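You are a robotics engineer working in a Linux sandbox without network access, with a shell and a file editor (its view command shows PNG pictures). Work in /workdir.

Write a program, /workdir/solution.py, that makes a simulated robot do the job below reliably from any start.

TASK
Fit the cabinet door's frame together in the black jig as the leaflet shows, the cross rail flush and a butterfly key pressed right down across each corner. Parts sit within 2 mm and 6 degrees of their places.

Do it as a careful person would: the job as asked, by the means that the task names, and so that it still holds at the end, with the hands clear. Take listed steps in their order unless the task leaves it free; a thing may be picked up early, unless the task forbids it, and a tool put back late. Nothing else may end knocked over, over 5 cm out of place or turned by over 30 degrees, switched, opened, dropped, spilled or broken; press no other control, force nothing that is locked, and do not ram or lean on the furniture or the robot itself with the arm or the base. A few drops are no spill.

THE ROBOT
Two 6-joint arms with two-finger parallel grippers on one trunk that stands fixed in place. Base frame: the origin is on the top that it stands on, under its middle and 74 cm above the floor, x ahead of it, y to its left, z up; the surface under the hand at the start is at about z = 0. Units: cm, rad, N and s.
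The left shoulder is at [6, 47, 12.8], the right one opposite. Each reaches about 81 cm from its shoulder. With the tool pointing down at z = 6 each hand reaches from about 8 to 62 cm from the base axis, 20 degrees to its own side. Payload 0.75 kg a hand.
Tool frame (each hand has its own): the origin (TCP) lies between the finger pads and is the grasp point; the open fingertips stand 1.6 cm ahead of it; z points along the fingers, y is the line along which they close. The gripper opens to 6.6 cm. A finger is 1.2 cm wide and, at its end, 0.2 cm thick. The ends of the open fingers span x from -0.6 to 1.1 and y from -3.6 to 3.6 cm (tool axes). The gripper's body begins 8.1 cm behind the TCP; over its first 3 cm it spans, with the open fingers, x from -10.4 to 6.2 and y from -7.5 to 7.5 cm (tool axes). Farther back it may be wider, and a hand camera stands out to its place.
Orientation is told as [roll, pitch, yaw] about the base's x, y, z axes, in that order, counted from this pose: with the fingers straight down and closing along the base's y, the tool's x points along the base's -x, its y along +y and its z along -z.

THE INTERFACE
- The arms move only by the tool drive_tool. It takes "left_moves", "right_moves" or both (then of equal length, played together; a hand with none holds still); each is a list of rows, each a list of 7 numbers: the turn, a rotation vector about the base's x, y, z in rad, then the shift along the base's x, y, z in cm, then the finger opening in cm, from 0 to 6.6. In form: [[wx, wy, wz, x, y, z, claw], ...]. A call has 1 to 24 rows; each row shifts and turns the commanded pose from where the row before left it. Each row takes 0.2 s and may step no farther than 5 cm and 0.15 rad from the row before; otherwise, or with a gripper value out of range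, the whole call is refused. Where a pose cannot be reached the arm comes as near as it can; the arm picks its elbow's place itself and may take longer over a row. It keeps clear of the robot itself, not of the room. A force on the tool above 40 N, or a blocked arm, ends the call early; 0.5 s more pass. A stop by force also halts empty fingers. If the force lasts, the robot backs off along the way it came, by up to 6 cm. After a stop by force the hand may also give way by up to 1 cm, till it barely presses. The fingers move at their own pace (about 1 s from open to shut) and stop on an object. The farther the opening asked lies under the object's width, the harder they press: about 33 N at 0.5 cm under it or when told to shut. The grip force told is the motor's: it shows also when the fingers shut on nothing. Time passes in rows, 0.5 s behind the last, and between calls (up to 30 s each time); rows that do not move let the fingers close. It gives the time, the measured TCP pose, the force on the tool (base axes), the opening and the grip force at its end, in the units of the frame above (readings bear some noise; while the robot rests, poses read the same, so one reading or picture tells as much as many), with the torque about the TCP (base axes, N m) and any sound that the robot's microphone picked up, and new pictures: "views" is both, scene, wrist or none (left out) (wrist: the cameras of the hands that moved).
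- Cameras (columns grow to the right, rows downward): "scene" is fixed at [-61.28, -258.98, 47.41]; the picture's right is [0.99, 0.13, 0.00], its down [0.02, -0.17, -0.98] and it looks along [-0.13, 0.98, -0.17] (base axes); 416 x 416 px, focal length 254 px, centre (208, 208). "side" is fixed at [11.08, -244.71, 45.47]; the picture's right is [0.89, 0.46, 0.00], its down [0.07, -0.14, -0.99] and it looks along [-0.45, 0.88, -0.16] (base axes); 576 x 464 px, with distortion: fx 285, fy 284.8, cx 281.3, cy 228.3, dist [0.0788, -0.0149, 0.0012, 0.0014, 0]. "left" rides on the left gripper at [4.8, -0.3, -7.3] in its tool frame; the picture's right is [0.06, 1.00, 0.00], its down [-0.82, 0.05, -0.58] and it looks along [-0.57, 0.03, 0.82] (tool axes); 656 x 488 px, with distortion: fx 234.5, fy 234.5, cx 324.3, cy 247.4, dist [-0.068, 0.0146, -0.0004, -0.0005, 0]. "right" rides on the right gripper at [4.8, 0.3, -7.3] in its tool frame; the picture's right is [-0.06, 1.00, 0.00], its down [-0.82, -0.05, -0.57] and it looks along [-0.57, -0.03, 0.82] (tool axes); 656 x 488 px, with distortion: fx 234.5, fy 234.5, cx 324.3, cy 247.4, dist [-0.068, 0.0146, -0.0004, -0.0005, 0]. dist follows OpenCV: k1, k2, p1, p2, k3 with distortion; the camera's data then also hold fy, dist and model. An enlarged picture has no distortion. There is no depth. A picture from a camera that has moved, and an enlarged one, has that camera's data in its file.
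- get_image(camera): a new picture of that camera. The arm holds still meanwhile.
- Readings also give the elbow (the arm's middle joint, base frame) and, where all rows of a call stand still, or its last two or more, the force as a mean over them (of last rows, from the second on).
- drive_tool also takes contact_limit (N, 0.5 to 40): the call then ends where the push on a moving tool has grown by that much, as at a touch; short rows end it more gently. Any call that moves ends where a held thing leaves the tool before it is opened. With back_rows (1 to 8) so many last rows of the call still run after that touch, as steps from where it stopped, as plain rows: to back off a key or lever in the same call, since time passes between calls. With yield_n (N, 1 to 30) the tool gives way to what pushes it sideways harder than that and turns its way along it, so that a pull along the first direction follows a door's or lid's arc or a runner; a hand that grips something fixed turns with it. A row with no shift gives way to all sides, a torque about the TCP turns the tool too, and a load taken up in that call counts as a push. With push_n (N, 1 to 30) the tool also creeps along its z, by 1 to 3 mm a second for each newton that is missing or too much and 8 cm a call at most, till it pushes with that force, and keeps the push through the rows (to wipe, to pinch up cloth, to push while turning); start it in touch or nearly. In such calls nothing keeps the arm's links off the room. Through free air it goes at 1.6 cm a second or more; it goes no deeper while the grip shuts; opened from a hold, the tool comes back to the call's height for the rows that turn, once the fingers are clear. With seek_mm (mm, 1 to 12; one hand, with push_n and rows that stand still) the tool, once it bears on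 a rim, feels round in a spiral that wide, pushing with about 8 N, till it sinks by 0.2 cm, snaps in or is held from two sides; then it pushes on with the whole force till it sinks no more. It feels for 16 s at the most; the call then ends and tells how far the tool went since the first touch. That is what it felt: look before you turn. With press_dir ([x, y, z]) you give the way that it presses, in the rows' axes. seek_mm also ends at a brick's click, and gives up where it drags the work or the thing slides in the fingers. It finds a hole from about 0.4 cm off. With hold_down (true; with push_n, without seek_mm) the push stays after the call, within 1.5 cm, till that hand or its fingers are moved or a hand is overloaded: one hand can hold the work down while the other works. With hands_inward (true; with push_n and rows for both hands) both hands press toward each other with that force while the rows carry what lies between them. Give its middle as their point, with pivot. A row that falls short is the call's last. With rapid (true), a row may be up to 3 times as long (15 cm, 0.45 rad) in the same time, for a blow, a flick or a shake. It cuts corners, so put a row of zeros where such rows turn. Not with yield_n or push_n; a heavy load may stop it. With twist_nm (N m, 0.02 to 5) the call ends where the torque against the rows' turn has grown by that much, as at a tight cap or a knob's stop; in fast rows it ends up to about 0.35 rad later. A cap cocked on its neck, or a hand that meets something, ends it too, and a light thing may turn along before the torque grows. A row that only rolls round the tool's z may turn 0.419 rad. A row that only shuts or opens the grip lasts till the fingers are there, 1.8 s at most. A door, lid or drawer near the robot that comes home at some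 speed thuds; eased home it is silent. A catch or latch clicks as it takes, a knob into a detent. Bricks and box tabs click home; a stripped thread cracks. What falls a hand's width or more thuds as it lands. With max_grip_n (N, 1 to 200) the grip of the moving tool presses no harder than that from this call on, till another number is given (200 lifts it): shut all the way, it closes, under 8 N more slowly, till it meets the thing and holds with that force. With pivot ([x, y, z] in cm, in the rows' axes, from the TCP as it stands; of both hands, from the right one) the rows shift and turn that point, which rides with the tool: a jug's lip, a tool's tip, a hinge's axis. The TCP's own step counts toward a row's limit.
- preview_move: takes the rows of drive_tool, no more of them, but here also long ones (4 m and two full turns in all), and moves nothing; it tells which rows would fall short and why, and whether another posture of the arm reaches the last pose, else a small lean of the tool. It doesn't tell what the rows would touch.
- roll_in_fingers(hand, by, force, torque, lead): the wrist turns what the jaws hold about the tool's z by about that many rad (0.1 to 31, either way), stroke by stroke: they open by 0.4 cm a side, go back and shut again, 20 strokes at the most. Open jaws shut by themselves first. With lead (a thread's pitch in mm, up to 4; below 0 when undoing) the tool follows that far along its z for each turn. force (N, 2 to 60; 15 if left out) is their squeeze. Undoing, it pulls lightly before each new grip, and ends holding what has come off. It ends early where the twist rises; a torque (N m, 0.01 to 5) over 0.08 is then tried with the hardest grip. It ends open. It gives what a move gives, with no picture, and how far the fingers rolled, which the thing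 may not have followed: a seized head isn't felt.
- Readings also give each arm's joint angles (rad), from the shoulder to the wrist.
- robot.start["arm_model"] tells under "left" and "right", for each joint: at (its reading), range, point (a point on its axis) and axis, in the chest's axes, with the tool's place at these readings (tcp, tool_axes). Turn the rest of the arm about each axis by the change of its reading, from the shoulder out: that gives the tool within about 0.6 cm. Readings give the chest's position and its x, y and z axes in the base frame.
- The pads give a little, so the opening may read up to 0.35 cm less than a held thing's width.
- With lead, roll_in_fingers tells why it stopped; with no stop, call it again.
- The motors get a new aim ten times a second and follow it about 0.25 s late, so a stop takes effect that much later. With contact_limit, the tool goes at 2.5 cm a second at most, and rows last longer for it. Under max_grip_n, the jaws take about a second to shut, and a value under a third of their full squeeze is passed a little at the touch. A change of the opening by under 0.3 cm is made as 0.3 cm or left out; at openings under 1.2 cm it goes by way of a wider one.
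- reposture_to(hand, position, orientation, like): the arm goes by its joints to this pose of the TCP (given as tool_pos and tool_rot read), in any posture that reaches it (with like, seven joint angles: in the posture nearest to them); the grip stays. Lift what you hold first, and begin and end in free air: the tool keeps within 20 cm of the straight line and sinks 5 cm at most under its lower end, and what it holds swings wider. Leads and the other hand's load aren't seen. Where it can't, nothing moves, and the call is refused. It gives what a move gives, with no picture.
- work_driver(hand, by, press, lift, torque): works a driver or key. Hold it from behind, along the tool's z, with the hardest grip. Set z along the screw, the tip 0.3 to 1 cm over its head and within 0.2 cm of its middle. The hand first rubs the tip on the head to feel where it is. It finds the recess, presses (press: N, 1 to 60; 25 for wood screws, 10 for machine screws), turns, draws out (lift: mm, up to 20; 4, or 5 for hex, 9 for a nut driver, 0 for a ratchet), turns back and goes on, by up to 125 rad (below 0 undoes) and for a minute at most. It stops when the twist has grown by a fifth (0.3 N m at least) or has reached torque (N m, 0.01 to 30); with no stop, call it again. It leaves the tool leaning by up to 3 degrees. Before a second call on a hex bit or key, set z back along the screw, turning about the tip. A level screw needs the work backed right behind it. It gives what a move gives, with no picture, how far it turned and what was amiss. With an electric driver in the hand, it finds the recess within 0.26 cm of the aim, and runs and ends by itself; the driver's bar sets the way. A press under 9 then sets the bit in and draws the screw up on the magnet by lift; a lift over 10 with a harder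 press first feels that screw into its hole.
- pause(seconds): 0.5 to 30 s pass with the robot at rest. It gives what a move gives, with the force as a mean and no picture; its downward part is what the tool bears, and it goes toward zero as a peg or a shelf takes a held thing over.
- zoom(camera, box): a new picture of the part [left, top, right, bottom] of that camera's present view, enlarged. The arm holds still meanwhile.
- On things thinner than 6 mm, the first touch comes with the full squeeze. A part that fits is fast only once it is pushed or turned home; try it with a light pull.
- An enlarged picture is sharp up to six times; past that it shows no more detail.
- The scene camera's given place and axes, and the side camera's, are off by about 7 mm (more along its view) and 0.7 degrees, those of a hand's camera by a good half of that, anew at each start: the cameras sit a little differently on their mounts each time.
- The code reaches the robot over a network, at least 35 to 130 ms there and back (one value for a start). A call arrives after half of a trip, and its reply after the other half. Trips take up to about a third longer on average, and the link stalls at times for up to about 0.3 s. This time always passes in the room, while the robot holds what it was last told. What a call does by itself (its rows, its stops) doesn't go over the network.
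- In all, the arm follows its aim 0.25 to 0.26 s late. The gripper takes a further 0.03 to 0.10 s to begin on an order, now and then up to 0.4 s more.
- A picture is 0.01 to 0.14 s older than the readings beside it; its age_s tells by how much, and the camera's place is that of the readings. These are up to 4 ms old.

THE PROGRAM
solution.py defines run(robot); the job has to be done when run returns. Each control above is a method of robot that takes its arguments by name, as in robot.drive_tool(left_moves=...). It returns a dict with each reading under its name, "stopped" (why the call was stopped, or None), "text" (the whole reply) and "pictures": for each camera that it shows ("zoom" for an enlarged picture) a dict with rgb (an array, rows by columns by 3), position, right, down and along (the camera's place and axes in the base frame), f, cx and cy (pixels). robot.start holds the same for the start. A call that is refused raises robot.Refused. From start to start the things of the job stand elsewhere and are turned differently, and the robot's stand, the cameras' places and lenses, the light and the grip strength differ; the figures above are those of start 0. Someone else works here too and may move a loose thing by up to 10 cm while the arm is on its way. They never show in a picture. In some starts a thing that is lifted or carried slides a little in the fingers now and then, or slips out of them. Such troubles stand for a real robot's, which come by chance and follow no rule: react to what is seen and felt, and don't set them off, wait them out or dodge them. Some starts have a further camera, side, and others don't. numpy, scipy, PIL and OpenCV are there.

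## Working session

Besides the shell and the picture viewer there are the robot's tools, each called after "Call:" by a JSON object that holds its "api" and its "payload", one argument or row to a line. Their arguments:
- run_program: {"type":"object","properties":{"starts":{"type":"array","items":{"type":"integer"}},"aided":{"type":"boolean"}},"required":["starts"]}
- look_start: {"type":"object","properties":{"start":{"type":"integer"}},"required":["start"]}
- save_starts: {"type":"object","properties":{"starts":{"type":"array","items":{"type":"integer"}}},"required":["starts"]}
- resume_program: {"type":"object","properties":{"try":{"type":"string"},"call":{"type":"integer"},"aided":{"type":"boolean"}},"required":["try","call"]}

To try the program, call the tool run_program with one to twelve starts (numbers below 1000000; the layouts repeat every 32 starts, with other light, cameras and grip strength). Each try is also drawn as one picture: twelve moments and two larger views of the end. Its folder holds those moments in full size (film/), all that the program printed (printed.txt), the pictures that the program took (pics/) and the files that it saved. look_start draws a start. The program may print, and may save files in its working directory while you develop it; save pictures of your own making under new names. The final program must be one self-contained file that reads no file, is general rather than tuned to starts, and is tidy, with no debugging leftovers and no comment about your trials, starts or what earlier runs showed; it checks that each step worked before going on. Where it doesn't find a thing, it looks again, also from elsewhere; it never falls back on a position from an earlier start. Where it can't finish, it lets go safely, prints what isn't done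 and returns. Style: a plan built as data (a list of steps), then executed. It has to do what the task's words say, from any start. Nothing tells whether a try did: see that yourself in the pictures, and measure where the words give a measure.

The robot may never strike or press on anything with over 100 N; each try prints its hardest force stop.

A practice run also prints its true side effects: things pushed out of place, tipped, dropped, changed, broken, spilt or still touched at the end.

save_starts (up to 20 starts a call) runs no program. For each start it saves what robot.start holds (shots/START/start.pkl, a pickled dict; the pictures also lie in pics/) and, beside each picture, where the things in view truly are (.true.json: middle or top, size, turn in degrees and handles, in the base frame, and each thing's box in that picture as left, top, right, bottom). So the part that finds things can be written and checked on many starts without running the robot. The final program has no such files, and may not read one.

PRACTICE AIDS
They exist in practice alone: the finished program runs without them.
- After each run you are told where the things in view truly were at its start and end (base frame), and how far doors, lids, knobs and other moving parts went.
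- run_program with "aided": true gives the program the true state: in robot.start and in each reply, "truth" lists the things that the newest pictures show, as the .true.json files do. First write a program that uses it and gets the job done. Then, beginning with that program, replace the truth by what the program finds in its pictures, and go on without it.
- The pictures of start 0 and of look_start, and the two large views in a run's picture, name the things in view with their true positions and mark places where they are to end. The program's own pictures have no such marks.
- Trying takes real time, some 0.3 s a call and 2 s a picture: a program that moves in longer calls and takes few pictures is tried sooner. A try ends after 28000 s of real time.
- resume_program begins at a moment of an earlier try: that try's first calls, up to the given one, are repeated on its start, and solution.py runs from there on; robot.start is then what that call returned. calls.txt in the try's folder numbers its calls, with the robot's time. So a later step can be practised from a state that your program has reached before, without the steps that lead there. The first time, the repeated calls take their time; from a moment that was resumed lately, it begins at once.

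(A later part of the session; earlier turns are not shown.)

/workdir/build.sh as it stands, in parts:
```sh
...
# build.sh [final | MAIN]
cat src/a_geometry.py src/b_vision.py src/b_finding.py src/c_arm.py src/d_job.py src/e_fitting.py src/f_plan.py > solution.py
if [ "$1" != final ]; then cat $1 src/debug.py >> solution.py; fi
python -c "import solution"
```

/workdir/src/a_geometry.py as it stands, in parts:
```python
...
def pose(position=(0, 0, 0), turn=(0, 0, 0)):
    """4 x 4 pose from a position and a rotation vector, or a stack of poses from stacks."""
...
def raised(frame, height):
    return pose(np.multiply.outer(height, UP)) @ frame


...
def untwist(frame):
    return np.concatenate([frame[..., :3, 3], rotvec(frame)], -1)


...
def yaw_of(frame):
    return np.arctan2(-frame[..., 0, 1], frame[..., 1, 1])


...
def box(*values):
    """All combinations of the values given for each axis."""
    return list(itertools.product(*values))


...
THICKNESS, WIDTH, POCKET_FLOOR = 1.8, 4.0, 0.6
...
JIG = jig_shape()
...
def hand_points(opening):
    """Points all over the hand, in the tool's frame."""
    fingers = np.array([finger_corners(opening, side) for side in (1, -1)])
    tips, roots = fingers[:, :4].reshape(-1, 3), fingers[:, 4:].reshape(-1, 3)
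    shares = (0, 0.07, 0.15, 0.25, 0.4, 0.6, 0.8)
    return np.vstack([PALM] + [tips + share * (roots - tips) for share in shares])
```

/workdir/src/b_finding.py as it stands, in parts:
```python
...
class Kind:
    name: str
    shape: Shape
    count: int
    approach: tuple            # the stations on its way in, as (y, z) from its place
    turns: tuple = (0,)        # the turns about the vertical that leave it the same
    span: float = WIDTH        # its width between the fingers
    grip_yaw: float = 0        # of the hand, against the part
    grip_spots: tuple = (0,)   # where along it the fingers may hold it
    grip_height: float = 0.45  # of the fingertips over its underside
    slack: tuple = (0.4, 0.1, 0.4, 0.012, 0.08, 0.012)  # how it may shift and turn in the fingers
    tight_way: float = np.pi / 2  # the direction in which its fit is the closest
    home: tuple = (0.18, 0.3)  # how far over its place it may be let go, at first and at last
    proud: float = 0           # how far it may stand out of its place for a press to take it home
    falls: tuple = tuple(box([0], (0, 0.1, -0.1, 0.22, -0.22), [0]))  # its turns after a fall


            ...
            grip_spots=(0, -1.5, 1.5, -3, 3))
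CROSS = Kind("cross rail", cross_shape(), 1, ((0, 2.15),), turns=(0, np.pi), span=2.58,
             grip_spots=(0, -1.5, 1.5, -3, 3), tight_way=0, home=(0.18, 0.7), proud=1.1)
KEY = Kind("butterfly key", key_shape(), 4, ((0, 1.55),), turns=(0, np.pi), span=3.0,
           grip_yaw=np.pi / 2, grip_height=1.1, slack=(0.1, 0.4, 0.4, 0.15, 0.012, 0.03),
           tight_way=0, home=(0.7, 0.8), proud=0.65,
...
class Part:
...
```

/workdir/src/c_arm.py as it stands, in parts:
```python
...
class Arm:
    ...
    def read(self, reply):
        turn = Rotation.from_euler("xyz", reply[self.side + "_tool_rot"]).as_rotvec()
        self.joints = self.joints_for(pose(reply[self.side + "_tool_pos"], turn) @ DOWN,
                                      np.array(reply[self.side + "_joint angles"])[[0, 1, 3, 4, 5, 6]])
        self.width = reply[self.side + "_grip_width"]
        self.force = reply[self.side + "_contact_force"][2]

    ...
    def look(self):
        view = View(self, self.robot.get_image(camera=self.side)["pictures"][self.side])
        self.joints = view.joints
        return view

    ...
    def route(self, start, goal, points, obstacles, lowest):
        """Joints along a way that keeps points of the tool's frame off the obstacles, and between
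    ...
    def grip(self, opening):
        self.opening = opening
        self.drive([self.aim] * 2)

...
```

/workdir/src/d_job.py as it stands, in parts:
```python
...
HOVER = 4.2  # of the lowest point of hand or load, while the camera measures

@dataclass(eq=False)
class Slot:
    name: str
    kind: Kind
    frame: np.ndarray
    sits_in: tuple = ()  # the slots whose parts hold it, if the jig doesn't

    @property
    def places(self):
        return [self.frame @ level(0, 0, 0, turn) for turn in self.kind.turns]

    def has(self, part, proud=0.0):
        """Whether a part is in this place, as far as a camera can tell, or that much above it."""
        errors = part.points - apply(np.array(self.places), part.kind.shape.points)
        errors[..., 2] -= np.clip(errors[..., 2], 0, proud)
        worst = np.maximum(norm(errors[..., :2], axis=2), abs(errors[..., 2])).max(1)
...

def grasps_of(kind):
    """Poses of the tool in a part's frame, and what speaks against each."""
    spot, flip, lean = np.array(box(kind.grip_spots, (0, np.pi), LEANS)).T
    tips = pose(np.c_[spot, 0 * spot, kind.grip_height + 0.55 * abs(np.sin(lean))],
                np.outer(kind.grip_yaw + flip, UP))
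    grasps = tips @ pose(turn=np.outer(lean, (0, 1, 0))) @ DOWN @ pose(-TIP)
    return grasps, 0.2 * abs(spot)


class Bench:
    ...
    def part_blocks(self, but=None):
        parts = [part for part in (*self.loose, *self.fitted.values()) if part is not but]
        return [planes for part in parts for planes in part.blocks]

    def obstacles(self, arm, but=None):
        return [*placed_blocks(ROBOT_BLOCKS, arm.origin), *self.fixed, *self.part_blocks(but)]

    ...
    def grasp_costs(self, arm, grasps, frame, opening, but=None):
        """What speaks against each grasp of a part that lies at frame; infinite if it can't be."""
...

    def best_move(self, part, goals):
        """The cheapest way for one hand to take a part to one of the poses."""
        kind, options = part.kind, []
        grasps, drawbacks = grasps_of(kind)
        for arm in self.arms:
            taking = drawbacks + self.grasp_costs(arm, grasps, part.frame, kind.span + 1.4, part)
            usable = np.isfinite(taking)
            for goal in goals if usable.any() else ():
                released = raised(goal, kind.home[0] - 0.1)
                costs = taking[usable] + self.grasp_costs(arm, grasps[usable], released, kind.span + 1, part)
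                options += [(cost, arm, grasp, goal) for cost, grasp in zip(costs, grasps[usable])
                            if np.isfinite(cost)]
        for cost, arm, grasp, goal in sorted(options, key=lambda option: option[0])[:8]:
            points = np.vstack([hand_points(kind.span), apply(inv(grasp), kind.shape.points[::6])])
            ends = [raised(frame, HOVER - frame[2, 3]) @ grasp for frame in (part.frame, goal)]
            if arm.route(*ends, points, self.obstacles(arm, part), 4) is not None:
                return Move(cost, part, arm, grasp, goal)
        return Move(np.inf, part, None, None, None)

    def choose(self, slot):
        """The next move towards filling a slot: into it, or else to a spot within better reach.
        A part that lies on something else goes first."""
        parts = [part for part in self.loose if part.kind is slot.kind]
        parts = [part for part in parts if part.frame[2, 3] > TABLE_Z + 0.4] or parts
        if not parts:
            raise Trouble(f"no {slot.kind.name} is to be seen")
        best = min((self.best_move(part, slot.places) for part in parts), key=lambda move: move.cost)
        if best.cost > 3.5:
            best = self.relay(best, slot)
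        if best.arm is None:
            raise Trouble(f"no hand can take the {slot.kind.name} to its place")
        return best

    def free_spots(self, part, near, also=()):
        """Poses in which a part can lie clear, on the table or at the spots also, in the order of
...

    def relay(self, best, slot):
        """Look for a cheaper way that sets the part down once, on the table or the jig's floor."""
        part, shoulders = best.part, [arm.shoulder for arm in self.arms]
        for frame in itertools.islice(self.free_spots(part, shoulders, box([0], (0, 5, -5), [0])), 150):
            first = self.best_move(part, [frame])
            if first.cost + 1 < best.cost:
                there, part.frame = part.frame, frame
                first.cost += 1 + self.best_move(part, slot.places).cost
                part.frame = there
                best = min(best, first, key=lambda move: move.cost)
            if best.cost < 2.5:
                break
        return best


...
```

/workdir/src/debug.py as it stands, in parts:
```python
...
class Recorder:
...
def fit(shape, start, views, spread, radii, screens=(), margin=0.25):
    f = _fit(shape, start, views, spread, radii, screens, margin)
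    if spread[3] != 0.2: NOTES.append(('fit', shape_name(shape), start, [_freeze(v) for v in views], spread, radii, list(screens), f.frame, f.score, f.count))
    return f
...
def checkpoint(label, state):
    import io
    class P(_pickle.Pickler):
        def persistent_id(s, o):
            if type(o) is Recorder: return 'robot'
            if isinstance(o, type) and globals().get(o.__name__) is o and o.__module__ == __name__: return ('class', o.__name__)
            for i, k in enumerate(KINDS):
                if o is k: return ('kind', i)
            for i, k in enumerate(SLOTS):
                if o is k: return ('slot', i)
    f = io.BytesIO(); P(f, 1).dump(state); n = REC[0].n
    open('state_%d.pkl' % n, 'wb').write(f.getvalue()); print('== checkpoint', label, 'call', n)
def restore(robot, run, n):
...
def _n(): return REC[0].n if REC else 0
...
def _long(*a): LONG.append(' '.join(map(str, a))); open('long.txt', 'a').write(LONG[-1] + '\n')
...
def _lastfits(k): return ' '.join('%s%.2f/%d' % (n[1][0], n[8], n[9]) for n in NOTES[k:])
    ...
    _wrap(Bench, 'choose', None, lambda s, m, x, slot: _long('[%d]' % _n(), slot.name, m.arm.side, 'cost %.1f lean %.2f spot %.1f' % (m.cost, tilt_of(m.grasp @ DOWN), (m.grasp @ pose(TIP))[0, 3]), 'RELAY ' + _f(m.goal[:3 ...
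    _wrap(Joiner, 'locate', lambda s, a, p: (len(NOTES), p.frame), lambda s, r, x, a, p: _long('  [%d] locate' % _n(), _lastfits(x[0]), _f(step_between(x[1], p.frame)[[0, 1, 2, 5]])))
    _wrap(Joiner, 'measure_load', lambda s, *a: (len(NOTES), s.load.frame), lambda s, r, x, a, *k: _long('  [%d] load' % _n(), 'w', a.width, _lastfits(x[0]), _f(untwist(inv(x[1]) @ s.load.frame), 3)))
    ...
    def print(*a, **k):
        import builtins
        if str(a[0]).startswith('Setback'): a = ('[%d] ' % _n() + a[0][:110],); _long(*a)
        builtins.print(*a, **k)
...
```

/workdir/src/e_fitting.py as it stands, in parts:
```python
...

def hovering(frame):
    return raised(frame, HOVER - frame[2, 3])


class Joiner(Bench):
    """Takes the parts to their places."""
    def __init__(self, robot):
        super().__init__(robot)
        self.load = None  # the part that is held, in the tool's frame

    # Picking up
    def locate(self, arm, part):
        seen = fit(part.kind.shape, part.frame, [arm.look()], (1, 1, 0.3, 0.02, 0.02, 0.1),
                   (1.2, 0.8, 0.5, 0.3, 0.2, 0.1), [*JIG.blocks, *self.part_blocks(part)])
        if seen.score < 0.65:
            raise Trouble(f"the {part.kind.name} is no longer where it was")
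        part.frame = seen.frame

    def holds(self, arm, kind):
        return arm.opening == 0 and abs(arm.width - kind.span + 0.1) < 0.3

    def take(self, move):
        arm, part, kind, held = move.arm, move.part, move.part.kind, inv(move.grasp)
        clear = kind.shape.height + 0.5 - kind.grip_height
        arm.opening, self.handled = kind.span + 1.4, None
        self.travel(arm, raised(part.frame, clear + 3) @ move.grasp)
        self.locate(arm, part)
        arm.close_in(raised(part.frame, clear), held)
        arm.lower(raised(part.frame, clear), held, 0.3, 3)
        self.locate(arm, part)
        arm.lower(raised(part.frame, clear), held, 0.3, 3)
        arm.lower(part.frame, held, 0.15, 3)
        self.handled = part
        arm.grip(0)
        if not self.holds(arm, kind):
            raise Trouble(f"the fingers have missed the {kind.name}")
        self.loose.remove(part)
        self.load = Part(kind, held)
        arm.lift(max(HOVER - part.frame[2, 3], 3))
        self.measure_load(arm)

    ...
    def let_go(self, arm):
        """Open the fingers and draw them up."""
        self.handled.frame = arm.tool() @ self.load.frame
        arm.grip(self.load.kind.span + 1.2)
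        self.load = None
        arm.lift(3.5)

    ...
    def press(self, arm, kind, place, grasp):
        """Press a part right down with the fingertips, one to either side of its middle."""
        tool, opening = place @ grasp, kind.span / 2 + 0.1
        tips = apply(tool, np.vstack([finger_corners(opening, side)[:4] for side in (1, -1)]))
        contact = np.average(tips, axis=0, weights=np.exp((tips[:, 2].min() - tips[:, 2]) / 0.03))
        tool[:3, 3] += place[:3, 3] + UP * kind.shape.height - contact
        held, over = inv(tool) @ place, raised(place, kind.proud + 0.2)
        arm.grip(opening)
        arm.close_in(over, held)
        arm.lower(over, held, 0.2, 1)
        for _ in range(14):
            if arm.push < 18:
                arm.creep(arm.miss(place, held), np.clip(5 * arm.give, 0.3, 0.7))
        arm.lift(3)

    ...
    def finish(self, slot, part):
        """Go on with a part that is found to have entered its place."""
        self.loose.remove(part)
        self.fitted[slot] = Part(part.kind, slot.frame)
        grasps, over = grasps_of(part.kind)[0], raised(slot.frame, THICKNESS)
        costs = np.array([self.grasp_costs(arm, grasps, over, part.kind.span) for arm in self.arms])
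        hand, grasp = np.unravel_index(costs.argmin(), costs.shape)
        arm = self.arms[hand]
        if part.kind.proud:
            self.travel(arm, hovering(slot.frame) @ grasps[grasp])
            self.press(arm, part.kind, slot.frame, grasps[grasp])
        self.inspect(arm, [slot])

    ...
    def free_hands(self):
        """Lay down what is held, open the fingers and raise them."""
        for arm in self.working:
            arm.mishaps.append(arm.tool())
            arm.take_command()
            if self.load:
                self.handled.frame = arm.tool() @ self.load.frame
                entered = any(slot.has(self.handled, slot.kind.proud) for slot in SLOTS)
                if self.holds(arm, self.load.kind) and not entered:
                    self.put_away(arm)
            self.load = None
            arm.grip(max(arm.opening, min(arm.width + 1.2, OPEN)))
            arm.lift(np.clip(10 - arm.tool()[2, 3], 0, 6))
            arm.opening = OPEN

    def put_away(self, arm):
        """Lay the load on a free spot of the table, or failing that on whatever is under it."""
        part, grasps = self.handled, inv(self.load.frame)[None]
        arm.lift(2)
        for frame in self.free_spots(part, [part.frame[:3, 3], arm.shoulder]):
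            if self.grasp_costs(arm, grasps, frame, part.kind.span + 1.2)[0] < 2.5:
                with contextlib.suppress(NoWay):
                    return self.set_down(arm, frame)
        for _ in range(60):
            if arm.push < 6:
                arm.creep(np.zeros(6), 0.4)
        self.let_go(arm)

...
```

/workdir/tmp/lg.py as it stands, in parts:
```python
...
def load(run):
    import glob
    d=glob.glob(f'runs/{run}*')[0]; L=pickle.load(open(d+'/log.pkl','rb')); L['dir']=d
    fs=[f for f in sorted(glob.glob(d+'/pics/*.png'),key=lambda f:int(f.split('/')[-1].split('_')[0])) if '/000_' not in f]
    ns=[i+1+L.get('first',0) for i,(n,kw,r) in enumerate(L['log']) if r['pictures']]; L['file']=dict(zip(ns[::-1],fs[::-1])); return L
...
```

Call:
{"api": "run_program", "payload": {
  "starts": [0,2,12,14],
  "aided": true
}}

```text
start 0: the program ran to its end; ended at 829 s after 578 calls; force stops 0; side effects: none; picture: runs/039_start0/film.png
truly, at the start (base frame, cm): long maple rail middle [34.6, 17.5, 0.9], turned 175.0 degrees; long maple rail middle [37.6, 25.2, 0.9], turned 1.0 degrees; short maple side middle [28.0, -26.0, 0.9], turned -5.0 degrees; short maple side middle [39.4, -33.7, 0.9], turned 172.0 degrees; walnut cross rail middle [28.7, 37.5, 0.9], turned 178.0 degrees; walnut butterfly key middle [25.3, -38.2, 1.0], turned 110.0 degrees; walnut butterfly key middle [22.2, -44.6, 1.0], turned 51.0 degrees; walnut butterfly key middle [35.6, -47.4, 1.0], turned 120.0 degrees; walnut butterfly key middle [43.2, -39.6, 1.0], turned 5.0 degrees; cabinet door leaflet middle [62.0, -3.3, 13.3], turned -89.0 degrees
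truly, at the end (base frame, cm): long maple rail middle [43.5, -5.0, 2.4], turned 90.0 degrees; long maple rail middle [28.5, -5.0, 2.4], turned -90.0 degrees; short maple side middle [36.1, 6.0, 2.4], turned -180.0 degrees; short maple side middle [36.0, -16.0, 2.4], turned 0.0 degrees; walnut cross rail middle [36.0, -5.0, 2.4], turned 180.0 degrees; walnut butterfly key middle [28.7, 5.7, 3.1], turned 45.0 degrees; walnut butterfly key middle [28.7, -15.9, 3.1], turned 135.0 degrees; walnut butterfly key middle [43.3, 5.8, 3.1], turned -47.0 degrees; walnut butterfly key middle [43.3, -15.8, 3.1], turned 45.0 degrees; worn sanding sleeve middle [38.0, 61.0, 12.4], turned -90.0 degrees; new sanding sleeve middle [31.0, 43.5, 3.8], turned -90.0 degrees; blue scrap tray middle [34.0, 83.5, 1.8], turned -90.0 degrees; maple guide bar middle [29.5, -87.0, 0.9], turned 0.0 degrees
[71] survey llsscbbbb tall 2 cal [6, 6]
l13/1 l8/0 s15/1 s16/1 [260] Setback in 'fit the cross rail': the left arm was stopped (stopped in row 6 (left hand): the held thing left t
[306] survey cbbbb tall 2 cal [11, 10]
c14/3 b8/0 b12/1 b10/2 b12/0 The frame is fitted together.
calls 578 real 420 s, cpu 34 s

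start 2: the program ran to its end; ended at 854 s after 593 calls; force stops 0; side effects: none; picture: runs/039_start2/film.png
truly, at the start (base frame, cm): long maple rail middle [27.1, -5.9, 0.9], turned 0.0 degrees; long maple rail middle [21.4, 5.0, 0.9], turned -162.0 degrees; short maple side middle [15.5, -28.2, 0.9], turned -121.0 degrees; short maple side middle [13.0, -66.7, 0.9], turned 167.0 degrees; walnut cross rail middle [45.0, 12.9, 0.9], turned 149.0 degrees; walnut butterfly key middle [33.4, -54.3, 1.0], turned 80.0 degrees; walnut butterfly key middle [16.2, -55.3, 1.0], turned 68.0 degrees; walnut butterfly key middle [51.8, -69.8, 1.0], turned -156.0 degrees; walnut butterfly key middle [45.1, -46.2, 1.0], turned -95.0 degrees; new sanding sleeve middle [31.0, 23.5, 3.8], turned -90.0 degrees; cabinet door leaflet middle [61.7, -27.1, 13.3], turned -87.0 degrees; worn sanding sleeve middle [38.0, 41.0, 12.4], turned -90.0 degrees
truly, at the end (base frame, cm): long maple rail middle [28.5, -25.0, 2.4], turned -90.0 degrees; long maple rail middle [43.5, -25.1, 2.4], turned 90.0 degrees; short maple side middle [35.9, -36.0, 2.4], turned 0.0 degrees; walnut cross rail middle [36.0, -25.0, 2.4], turned -1.0 degrees; walnut butterfly key middle [28.7, -35.8, 3.1], turned 135.0 degrees; walnut butterfly key middle [43.2, -35.9, 3.1], turned 44.0 degrees; blue scrap tray middle [34.0, 63.5, 1.8], turned -90.0 degrees; worn sanding sleeve middle [38.0, 41.0, 12.4], turned -90.0 degrees; sanding machine leaflet middle [62.4, 62.5, 13.3], turned -90.0 degrees
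[73] survey llsscbbbb tall 2 cal [6, 6]
l10/0 l10/0 s14/0 s15/2 c10/0 c21/6 b10/1 b7/0 ?c [439] Setback in 'fit the far right key': the butterfly key is no longer where it was
[482] survey bb tall 2 cal [6, 20]
b10/1 b9/1 ?c The frame is fitted together.
calls 593 real 420 s, cpu 29 s

start 12: the program ran to its end; ended at 858 s after 581 calls; force stops 0; side effects: none; picture: runs/039_start12/film.png
truly, at the start (base frame, cm): long maple rail middle [17.7, 20.4, 0.9], turned -1.0 degrees; long maple rail middle [18.9, 26.4, 0.9], turned -1.0 degrees; short maple side middle [46.3, -32.4, 0.9], turned -69.0 degrees; short maple side middle [21.1, -20.9, 0.9], turned -6.0 degrees; walnut cross rail middle [31.4, 38.7, 0.9], turned 23.0 degrees; walnut butterfly key middle [22.5, -37.5, 1.0], turned 92.0 degrees; walnut butterfly key middle [29.6, -47.4, 1.0], turned -82.0 degrees; cabinet door leaflet middle [51.6, 1.1, 13.3], turned -88.0 degrees
truly, at the end (base frame, cm): long maple rail middle [18.5, 0.0, 2.4], turned -90.0 degrees; long maple rail middle [33.5, 0.0, 2.4], turned 90.0 degrees; short maple side middle [26.1, -11.0, 2.4], turned 0.0 degrees; short maple side middle [25.9, 11.0, 2.4], turned -180.0 degrees; walnut cross rail middle [26.0, 0.0, 2.4], turned 0.0 degrees; walnut butterfly key middle [33.4, -10.8, 3.1], turned 45.0 degrees; walnut butterfly key middle [18.8, -10.9, 3.1], turned -44.0 degrees; walnut butterfly key middle [33.3, 10.8, 3.1], turned 136.0 degrees; spindle knob middle [28.0, 66.0, 18.7], turned -90.0 degrees; clamping washer middle [28.0, 66.0, 17.0], turned -90.0 degrees; worn sanding sleeve middle [28.0, 66.0, 12.4], turned -90.0 degrees; new sanding sleeve middle [21.0, 48.5, 3.8], turned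 -90.0 degrees; maple guide bar middle [19.5, -82.0, 0.9], turned 0.0 degrees; blue scrap tray middle [24.0, 88.5, 1.8], turned -90.0 degrees; sanding machine leaflet middle [52.3, 87.5, 13.3], turned -90.0 degrees
[71] survey llsscbbbb tall 2 cal [6, 6]
l7/0 l9/0 s8/0 [181] Setback in 'fit the left side': the short side is no longer where it was
[228] survey sscbbbb tall 2 cal [12, 6]
s16/0 s16/0 c12/1 b7/1 b13/1 ?l b8/1 b10/2 The frame is fitted together.
calls 581 real 425 s, cpu 35 s

start 14: the program ran to its end; ended at 1126 s after 645 calls; force stops 0; side effects: none; picture: runs/039_start14/film.png
truly, at the start (base frame, cm): long maple rail middle [37.2, 18.4, 0.9], turned 0.0 degrees; long maple rail middle [29.3, 24.2, 0.9], turned 179.0 degrees; short maple side middle [28.8, -30.0, 0.9], turned -83.0 degrees; short maple side middle [16.8, -19.8, 0.9], turned -63.0 degrees; walnut cross rail middle [29.1, 34.7, 0.9], turned 156.0 degrees; walnut butterfly key middle [22.0, -38.9, 1.0], turned 35.0 degrees; walnut butterfly key middle [39.0, -31.5, 1.0], turned -53.0 degrees; walnut butterfly key middle [62.1, -33.8, 1.0], turned 62.0 degrees; cabinet door leaflet middle [61.6, -6.5, 13.3], turned -88.0 degrees; new sanding sleeve middle [31.0, 43.5, 3.8], turned -90.0 degrees
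truly, at the end (base frame, cm): long maple rail middle [28.5, -5.0, 2.4], turned -90.0 degrees; long maple rail middle [43.5, -5.0, 2.4], turned 90.0 degrees; short maple side middle [36.0, 6.0, 2.4], turned -180.0 degrees; short maple side middle [35.9, -16.0, 2.4], turned 0.0 degrees; walnut cross rail middle [36.0, -5.0, 2.4], turned 0.0 degrees; walnut butterfly key middle [43.2, -15.8, 3.1], turned 44.0 degrees; walnut butterfly key middle [62.1, -33.8, 1.0], turned 62.0 degrees; spindle knob middle [38.0, 61.0, 18.7], turned -90.0 degrees; clamping washer middle [38.0, 61.0, 17.0], turned -90.0 degrees; worn sanding sleeve middle [38.0, 61.0, 12.4], turned -90.0 degrees; blue scrap tray middle [34.0, 83.5, 1.8], turned -90.0 degrees; maple guide bar middle [29.5, -87.0, 0.9], turned 0.0 degrees; new sanding sleeve middle [31.0, 43.5, 3.8], turned -90.0 degrees
[71] survey llsscbbbb tall 2 cal [6, 6]
l9/0 l8/0 s15/2 s13/1 c9/0 b8/0 b10/0 b10/2 [447] Setback in 'fit the near right key': no hand can take the butterfly key to its place
[495] survey b tall 2 cal [12, 18]
[495] Setback in 'fit the near right key': no hand can take the butterfly key to its place
[544] survey b tall 2 cal [12, 20]
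[544] Setback in 'fit the near right key': no hand can take the butterfly key to its place
[592] survey b tall 2 cal [12, 22]
[592] Setback in 'fit the near right key': no hand can take the butterfly key to its place
[640] survey b tall 2 cal [12, 24]
Not done: fit the near right key; check the whole frame; take the hands clear
calls 645 real 612 s, cpu 133 s
```

```bash
cd /workdir && grep -v checkpoint runs/039_start14/long.txt | tail -12 | cut -c1-150; grep checkpoint runs/039_start14/long.txt | tr '\n' ';' | sed 's/== checkpoint//g'; python tmp/ov.py 039_start14 56 72 0.6 3; python - <<'EOF'
import json,glob
for f in glob.glob('/workdir/shots/14/pics/*left*.true.json')[:1]:
    for t in json.load(open(f))['things']:
        if 'leaflet' in t['name']: print(t)
EOF
```

```text
[447] Setback in 'fit the near right key': no hand can take the butterfly key to its place
  [495] search butterfly key 7 -11 1 cpu 16 26.1 -28.9 -1.5 t0.03
[495] survey b tall 2 cal [12, 18]
[495] Setback in 'fit the near right key': no hand can take the butterfly key to its place
  [544] search butterfly key 7 -11 1 cpu 17 26.2 -28.9 -1.6 t0.06
[544] survey b tall 2 cal [12, 20]
[544] Setback in 'fit the near right key': no hand can take the butterfly key to its place
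  [592] search butterfly key 7 -11 1 cpu 17 26.1 -28.9 -1.5 t0.00
[592] survey b tall 2 cal [12, 22]
[592] Setback in 'fit the near right key': no hand can take the butterfly key to its place
  [640] search butterfly key 7 -11 1 cpu 18 26.1 -28.9 -1.5 t0.03
[640] survey b tall 2 cal [12, 24]
 far rail 71; gauge 94; near rail 112; gauge 133; left side 150; gauge 173; right side 197; gauge 216; cross rail 238; gauge 258; far left key 289; gauge 311; near left key 344; gauge 366; far right key 395; gauge 417; near right key 447; setback 447; search 490; near right key 495; setback 495; search 539; near right key 544; setback 544; search 587; near right key 592; setback 592; search 635; setback 640;{'name': 'cabinet door leaflet', 'centre': [61.6, -6.5, 13.3], 'size': [42.0, 19.3, 26.5], 'yaw': -88.0, 'tilt': 0, 'foot_top_z': [0.0, 26.5], 'box': [96, 267, 339, 456]}
```

View /workdir/tmp/a.png

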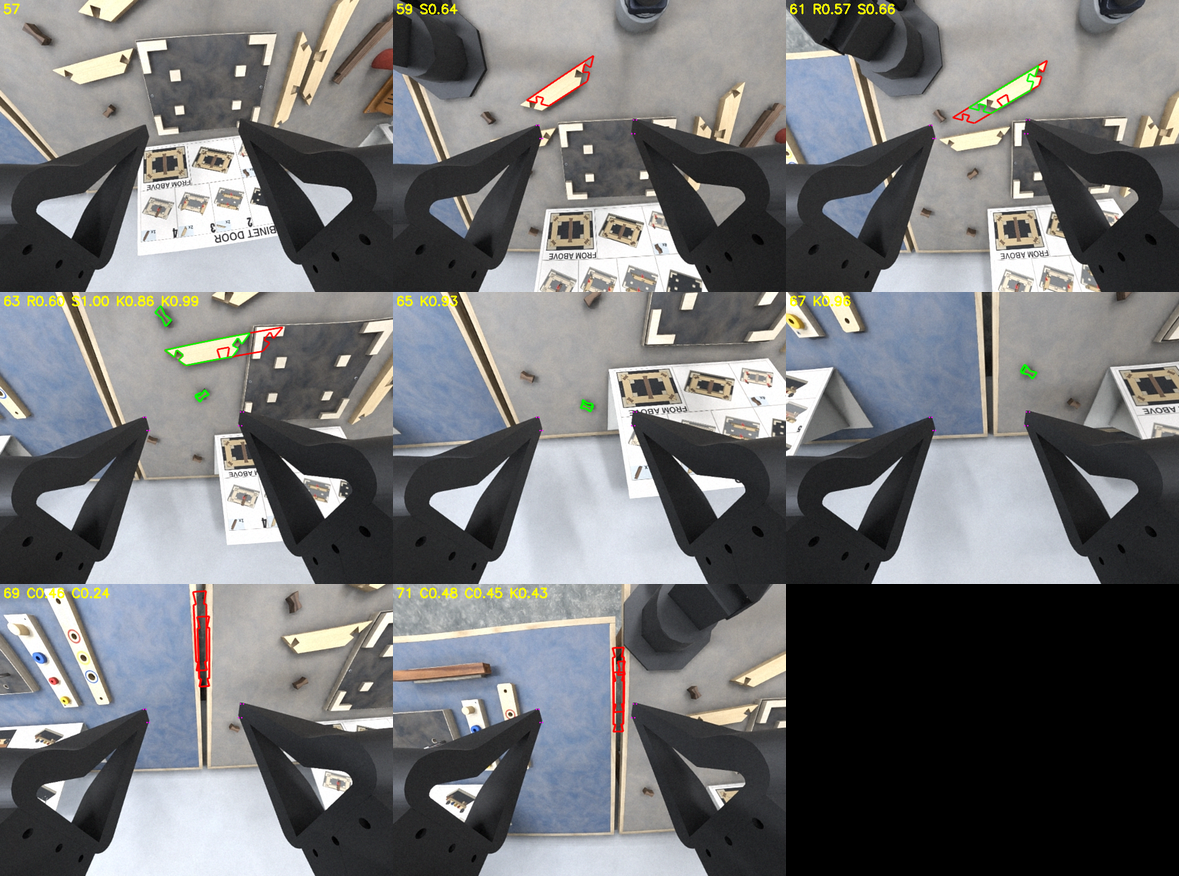

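```bash
cd /workdir && cat > tmp/v1.py <<'EOF'
import sys; sys.path[:0]=['tmp']
from lg import *; import solution as S
for run in sys.argv[1:]:
    L=load(run); out=[]
    for n in L['notes']:
        if n[4]==(1, 1, 0.1, 0.01, 0.01, 0.1) and n[3][0]['n']<80 and n[8]>.55:
            d=S.untwist(S.inv(n[2])@n[7]); out.append('%s%d %.2f/%d (%.0f,%.0f,%.0f) d%.1f'%(n[1][0],n[3][0]['n'],n[8],n[9],*n[7][:2,3],np.degrees(S.yaw_of(n[7])),np.linalg.norm(d[:2])))
    print(run,'; '.join(out))
EOF
python tmp/v1.py 039_start14 039_start12 039_start2; python tmp/ov.py 039_start14 59 61 1 2
```

```text
039_start14 R29 1.00/319 (-6,29,179) d0.2; R25 1.00/319 (1,23,0) d0.2; R25 0.56/319 (0,23,-180) d1.2; R31 0.64/319 (-4,29,179) d0.2; R29 0.64/319 (-9,29,179) d0.6; R63 0.60/319 (-8,-22,-83) d0.2; R61 0.57/319 (-18,-18,-63) d0.0; S61 1.00/230 (-19,-15,-63) d0.1; S63 1.00/230 (-7,-25,-83) d0.1; S29 0.79/230 (-10,29,179) d0.3; S31 0.78/230 (-3,29,179) d0.4; S25 0.79/230 (-2,23,0) d0.3; S25 0.80/230 (5,23,0) d0.2; S61 0.66/230 (-18,-17,-63) d0.3; S59 0.64/230 (-20,-13,-63) d0.3; C31 0.98/294 (-6,40,156) d0.2; C31 0.63/294 (-5,39,156) d0.6; C31 0.60/294 (-8,40,157) d0.6; K67 0.96/113 (17,-43,62) d0.1; K63 0.86/96 (3,-27,128) d0.2; K63 0.99/70 (-14,-34,36) d0.2; K65 0.93/122 (26,-29,63) d0.3; K31 0.61/70 (-12,42,140) d0.2
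039_start12 R29 1.00/319 (-7,27,-1) d0.1; R27 0.99/319 (-8,21,-1) d0.2; R27 0.65/319 (-6,21,-1) d0.5; R29 0.67/319 (-4,26,-1) d0.4; R29 0.66/319 (-9,27,-1) d0.5; R61 0.60/319 (-8,-21,-6) d0.1; S61 1.00/230 (-5,-21,-6) d0.0; S65 1.00/230 (20,-33,-69) d0.2; S27 0.79/230 (-12,21,-1) d0.4; S27 0.77/230 (-5,21,-1) d0.2; S29 0.83/230 (-10,27,-1) d0.2; S29 0.82/230 (-3,26,-1) d0.2; S65 0.64/230 (21,-35,-69) d0.5; S65 0.64/230 (20,-31,-69) d0.3; C31 0.81/294 (6,38,23) d0.1; C31 0.58/294 (8,39,22) d0.7; C31 0.61/294 (4,38,23) d0.5; K63 0.99/70 (-3,-38,91) d0.0; K61 0.94/70 (-12,-27,64) d0.1; K69 0.96/113 (4,-48,98) d0.1; K69 0.59/70 (-3,-53,-1) d0.3; K61 0.98/96 (-21,-23,120) d0.2
039_start2 R61 1.00/319 (-9,19,-1) d0.1; R30 0.99/319 (-15,30,-162) d0.1; R61 0.64/319 (-11,19,-0) d0.4; R30 0.63/319 (-17,29,-162) d0.4; R30 0.64/319 (-13,31,-162) d0.3; R59 0.67/316 (-7,19,-1) d0.3; R63 0.59/319 (-22,-6,-121) d0.1; S63 1.00/230 (-21,-3,-121) d0.1; S61 0.79/230 (-13,19,-0) d0.1; S59 0.77/230 (-5,19,-0) d0.3; S30 0.77/230 (-11,31,-162) d0.1; S73 1.00/230 (-23,-42,167) d0.2; S30 0.79/230 (-18,29,-162) d0.3; S63 0.67/230 (-22,-5,-121) d0.4; S30 0.61/230 (-14,30,18) d0.4; C26 0.92/294 (9,38,149) d0.2; C26 0.64/294 (11,37,149) d0.4; C26 0.67/285 (7,39,149) d0.7; K73 0.89/70 (-20,-31,67) d0.2; K71 0.90/70 (-3,-30,80) d0.1; K69 0.98/81 (9,-22,84) d0.1; K69 0.90/122 (16,-45,23) d0.2; K38 0.60/70 (8,76,1) d0.4
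```

View /workdir/tmp/a.png

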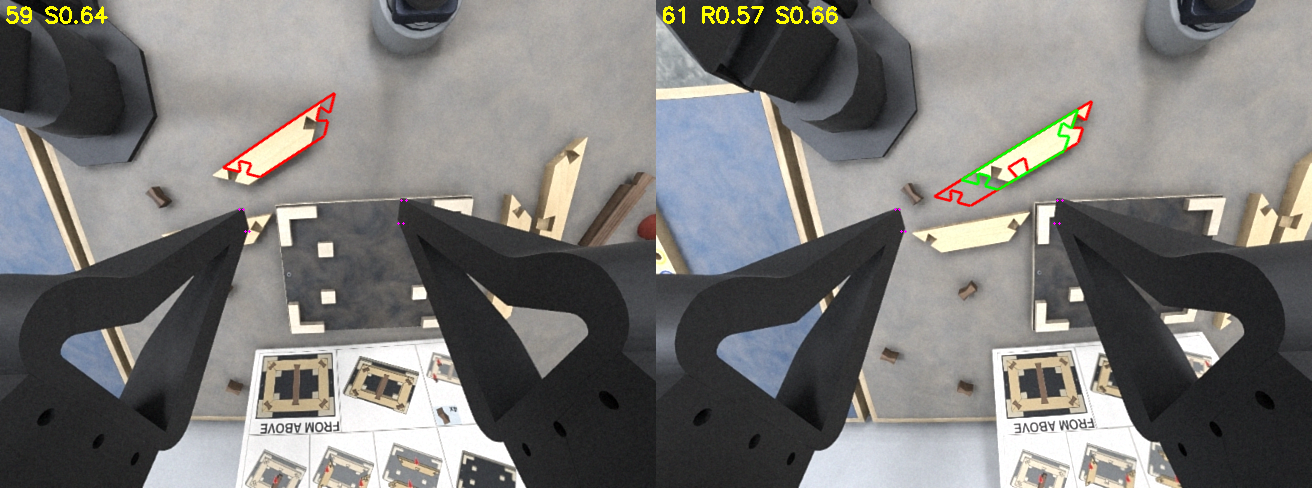

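```bash
cd /workdir && python - <<'EOF'
def sub(path, old, new, n=1):
    s=open(path).read(); assert s.count(old)==n, (path, s.count(old), old); open(path,'w').write(s.replace(old,new))
F,J,E='src/b_finding.py','src/d_job.py','src/e_fitting.py'
sub(F,'''    span: float = WIDTH        # its width between the fingers
    grip_yaw: float = 0        # of the hand, against the part
''','''    grips: tuple = ((0, WIDTH),)  # the hand's yaw against it and its width then; one for fitting
''')
sub(F,'span=2.58,','grips=((0, 2.58),),')
sub(F,'''span=3.0,
           grip_yaw=np.pi / 2, ''','''grips=((np.pi / 2, 3.0), (0, 1.35)),
           ''')
sub(J,'''def grasps_of(kind):''','''def grasps_of(kind, yaw):''')
sub(J,'kind.grip_yaw + flip','yaw + flip')
sub(J,'''    def best_move(self, part, goals):
        """The cheapest way for one hand to take a part to one of the poses."""
        kind, options = part.kind, []
        grasps, drawbacks = grasps_of(kind)
        for arm in self.arms:
            taking = drawbacks + self.grasp_costs(arm, grasps, part.frame, kind.span + 1.4, part)
''','''    def best_move(self, part, goals, any_grip=False):
        """The cheapest way for one hand to take a part to one of the poses."""
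        kind, moves = part.kind, []
        for arm, (yaw, span) in itertools.product(self.arms, kind.grips[:None if any_grip else 1]):
            grasps, drawbacks = grasps_of(kind, yaw)
            taking = drawbacks + self.grasp_costs(arm, grasps, part.frame, span + 1.4, part)
''')
s=open(J).read(); i=s.index('                costs = taking[usable]'); j=s.index('    def choose(')
open(J,'w').write(s[:i]+'''                costs = taking[usable] + self.grasp_costs(arm, grasps[usable], released, span + 1, part)
                moves += [Move(cost, part, arm, grasp, span, goal)
                          for cost, grasp in zip(costs, grasps[usable]) if np.isfinite(cost)]
        for move in sorted(moves, key=lambda move: move.cost)[:8]:
            points = np.vstack([hand_points(move.span), Part(kind, inv(move.grasp)).points[::6]])
            ends = [hovering(frame) @ move.grasp for frame in (part.frame, move.goal)]
            if move.arm.route(*ends, points, self.obstacles(move.arm, part), 4) is not None:
                return move
        return Move(np.inf, part)

'''+s[j:])
sub(J,'first = self.best_move(part, [frame])','first = self.best_move(part, [frame], any_grip=True)')
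sub(J,'''        if best.cost > 3.5:
            best = self.relay(best, slot)
''','''        if best.cost > 3.5:
            for part in parts:
                best = self.relay(part, slot, best)
''')
sub(J,'''    def relay(self, best, slot):
        """Look for a cheaper way that sets the part down once, on the table or the jig's floor."""
        part, shoulders = best.part, [arm.shoulder for arm in self.arms]
        for frame in itertools.islice(self.free_spots(part, shoulders, box([0], (0, 5, -5), [0])), 150):
''','''    def relay(self, part, slot, best):
        """Look for a cheaper way that sets the part down once, on the table or the jig's floor."""
        shoulders = [arm.shoulder for arm in self.arms]
        for frame in itertools.islice(self.free_spots(part, shoulders, box([0], (0, 5, -5), [0])), 150):
            if best.cost < 2.5:
                break
''')
sub(J,'''                best = min(best, first, key=lambda move: move.cost)
            if best.cost < 2.5:
                break
''','''                best = min(best, first, key=lambda move: move.cost)
''')
sub(J,'''

@dataclass
class Move:
    cost: float
    part: Part
    arm: Arm
    grasp: np.ndarray
    goal: np.ndarray
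''','')
sub(J,'''def grasps_of(kind, yaw):''','''@dataclass
class Move:
    cost: float
    part: Part
    arm: Arm = None
    grasp: np.ndarray = None  # the tool's pose in the part's frame
    span: float = 0           # the part's width between the fingers
    goal: np.ndarray = None


def hovering(frame):
    return raised(frame, HOVER - frame[2, 3])


def grasps_of(kind, yaw):''')
sub(E,'''def hovering(frame):
    return raised(frame, HOVER - frame[2, 3])


''','')
sub(E,'''        self.load = None  # the part that is held, in the tool's frame
''','''        self.load, self.span = None, 0  # the part that is held, in the tool's frame, and its width
''')
sub(E,'''        seen = fit(part.kind.shape, part.frame, [arm.look()], (1, 1, 0.3, 0.02, 0.02, 0.1),
                   (1.2, 0.8, 0.5, 0.3, 0.2, 0.1), [*JIG.blocks, *self.part_blocks(part)])
        if seen.score < 0.65:
''','''        views, screens = [arm.look()], [*JIG.blocks, *self.part_blocks(part)]
        seen, *shifted = (
            fit(part.kind.shape, part.frame @ pose((shift, 0, 0)), views, (1, 1, 0.3, 0.02, 0.02, 0.1),
                (1.2, 0.8, 0.5, 0.3, 0.2, 0.1), screens) for shift in (0, 2.2, -2.2, 4.4, -4.4))
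        if seen.score < max(0.65, *(other.score - 0.15 for other in shifted if other.count > 40)):
''')
sub(E,'''    def holds(self, arm, kind):
        return arm.opening == 0 and abs(arm.width - kind.span + 0.1) < 0.3''','''    def holds(self, arm):
        return arm.opening == 0 and abs(arm.width - self.span + 0.1) < 0.3''')
sub(E,'arm.opening, self.handled = kind.span + 1.4, None','arm.opening, self.handled = move.span + 1.4, None')
sub(E,'''        self.handled = part
''','''        self.handled, self.span = part, move.span
''')
sub(E,'self.holds(arm, kind)','self.holds(arm)',2)
sub(E,'self.holds(arm, self.load.kind)','self.holds(arm)')
sub(E,'arm.grip(self.load.kind.span + 1.2)','arm.grip(self.span + 1.2)')
sub(E,'place @ grasp, kind.span / 2 + 0.1','place @ grasp, kind.grips[0][1] / 2 + 0.1')
sub(E,'''        grasps, over = grasps_of(part.kind)[0], raised(slot.frame, THICKNESS)
        costs = np.array([self.grasp_costs(arm, grasps, over, part.kind.span) for arm in self.arms])
''','''        grasps, over = grasps_of(part.kind, part.kind.grips[0][0])[0], raised(slot.frame, THICKNESS)
        costs = np.array([self.grasp_costs(arm, grasps, over, 2) for arm in self.arms])
''')
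sub(E,'part.kind.span + 1.2)[0]','self.span + 1.2)[0]')
sub(E,'''        if seen.score < max(0.65, *(other.score - 0.15 for other in shifted if other.count > 40)):
''','''        if seen.score < max(0.65, *((other.score - 0.15) * (other.count > 40) for other in shifted)):
''')
sub('src/debug.py',"_long('  [%d] locate' % _n(), _lastfits(x[0]),","_long('  [%d] locate' % _n(), _lastfits(x[0]).split()[0],")
EOF
./build.sh && python tmp/p1.py 14 12 2; python -u tmp/replay.py 039_start14 | head; for r in 037_start1 039_start0; do grep -B4 -A3 STOPPED runs/$r/long.txt | cut -c1-150;  python tmp/tr.py $r cross 1 | sed "s/{'name': 'walnut cross rail', //" | head -8; done
```

```text
14 [36. -5.] 36s sander 8.1 L2.2// L0.4/ R2.3// R0.0 L1.9// R2.3/// R1.2/ ^R2.2// R0.4/ none
12 [27.  1.] 4s sander 9.0 L0.3 L0.3 ^R1.0 L0.0 R0.0 L0.0 R2.4/// R2.0// none none
2 [ 36. -25.] 5s sander 8.8 R0.3 R0.3 R0.0 R0.0 ~L1.0 R0.0 R0.0 R0.0 R0.0 R1.6///
[71] survey llsscbbbb tall 2 cal [6, 6]
l9/0 l8/0 s15/2 s13/1 c9/0 b8/0 b10/0 b10/2 OUT OF STEP at 453
[329] cross rail left cost 0.0 lean 0.00 spot 0.0 
  [332] locate C0.85/267 0.30 0.04 -0.12 0.01
  [338] locate C0.83/255 0.03 -0.01 0.02 0.00
  [346] load w 2.51 C0.83/174 C0.83/174 C0.55/177 0.031 0.021 0.277 -0.000 -0.024 -0.003
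  [347] STOPPED stopped in row 11 (left hand): the held thing left the tool; the commanded pose is now the measured one
[347] Setback in 'fit the cross rail': the left arm was stopped (stopped in row 11 (left hand): the held thing left 
== checkpoint setback 347
== checkpoint search 388
0 'centre': [39.7, 37.7, 0.9], 'yaw': -26.0, 'tilt': 0, 'foot_top_z': [0.0, 1.8]}
345 'centre': [39.8, 37.6, 6.6], 'yaw': -26.0, 'tilt': 0, 'foot_top_z': [5.7, 7.5]}
347 'centre': [42.7, 30.7, 0.9], 'yaw': -54.0, 'tilt': 0, 'foot_top_z': [0.0, 1.8]}
409 'centre': [42.6, 30.6, 0.9], 'yaw': -54.0, 'tilt': 0, 'foot_top_z': [0.0, 1.8]}
410 'centre': [42.7, 30.5, 6.7], 'yaw': -53.0, 'tilt': 0, 'foot_top_z': [5.8, 7.7]}
412 'centre': [37.1, 21.8, 6.9], 'yaw': -173.0, 'tilt': 0, 'foot_top_z': [5.9, 7.8]}
413 'centre': [33.7, 9.0, 6.6], 'yaw': 66.0, 'tilt': 1, 'foot_top_z': [5.7, 7.6]}
414 'centre': [31.1, -0.1, 6.5], 'yaw': 0.0, 'tilt': 1, 'foot_top_z': [5.6, 7.5]}
== checkpoint cross rail 244
[244] cross rail left cost 2.2 lean 0.30 spot 1.5 
  [247] locate C0.96/294 0.17 -0.09 -0.01 -0.00
  [253] locate C0.91/294 0.04 0.03 -0.01 0.00
  [260] STOPPED stopped in row 6 (left hand): the held thing left the tool; the commanded pose is now the measured one
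[260] Setback in 'fit the cross rail': the left arm was stopped (stopped in row 6 (left hand): the held thing left t
== checkpoint setback 260
== checkpoint search 301
0 'centre': [28.7, 37.5, 0.9], 'yaw': 178.0, 'tilt': 0, 'foot_top_z': [0.0, 1.8]}
259 'centre': [28.7, 37.6, 0.9], 'yaw': 177.0, 'tilt': 0, 'foot_top_z': [0.0, 1.8]}
260 'centre': [27.1, 36.6, 0.9], 'yaw': -172.0, 'tilt': 0, 'foot_top_z': [0.0, 1.8]}
325 'centre': [27.1, 36.7, 0.9], 'yaw': -172.0, 'tilt': 0, 'foot_top_z': [0.0, 1.8]}
326 'centre': [27.0, 36.6, 5.6], 'yaw': -172.0, 'tilt': 2, 'foot_top_z': [4.4, 6.8]}
328 'centre': [36.1, -4.9, 6.5], 'yaw': -180.0, 'tilt': 1, 'foot_top_z': [5.4, 7.5]}
330 'centre': [35.9, -4.8, 5.7], 'yaw': 180.0, 'tilt': 1, 'foot_top_z': [4.7, 6.8]}
331 'centre': [35.7, -4.6, 4.5], 'yaw': 179.0, 'tilt': 1, 'foot_top_z': [3.5, 5.5]}
```

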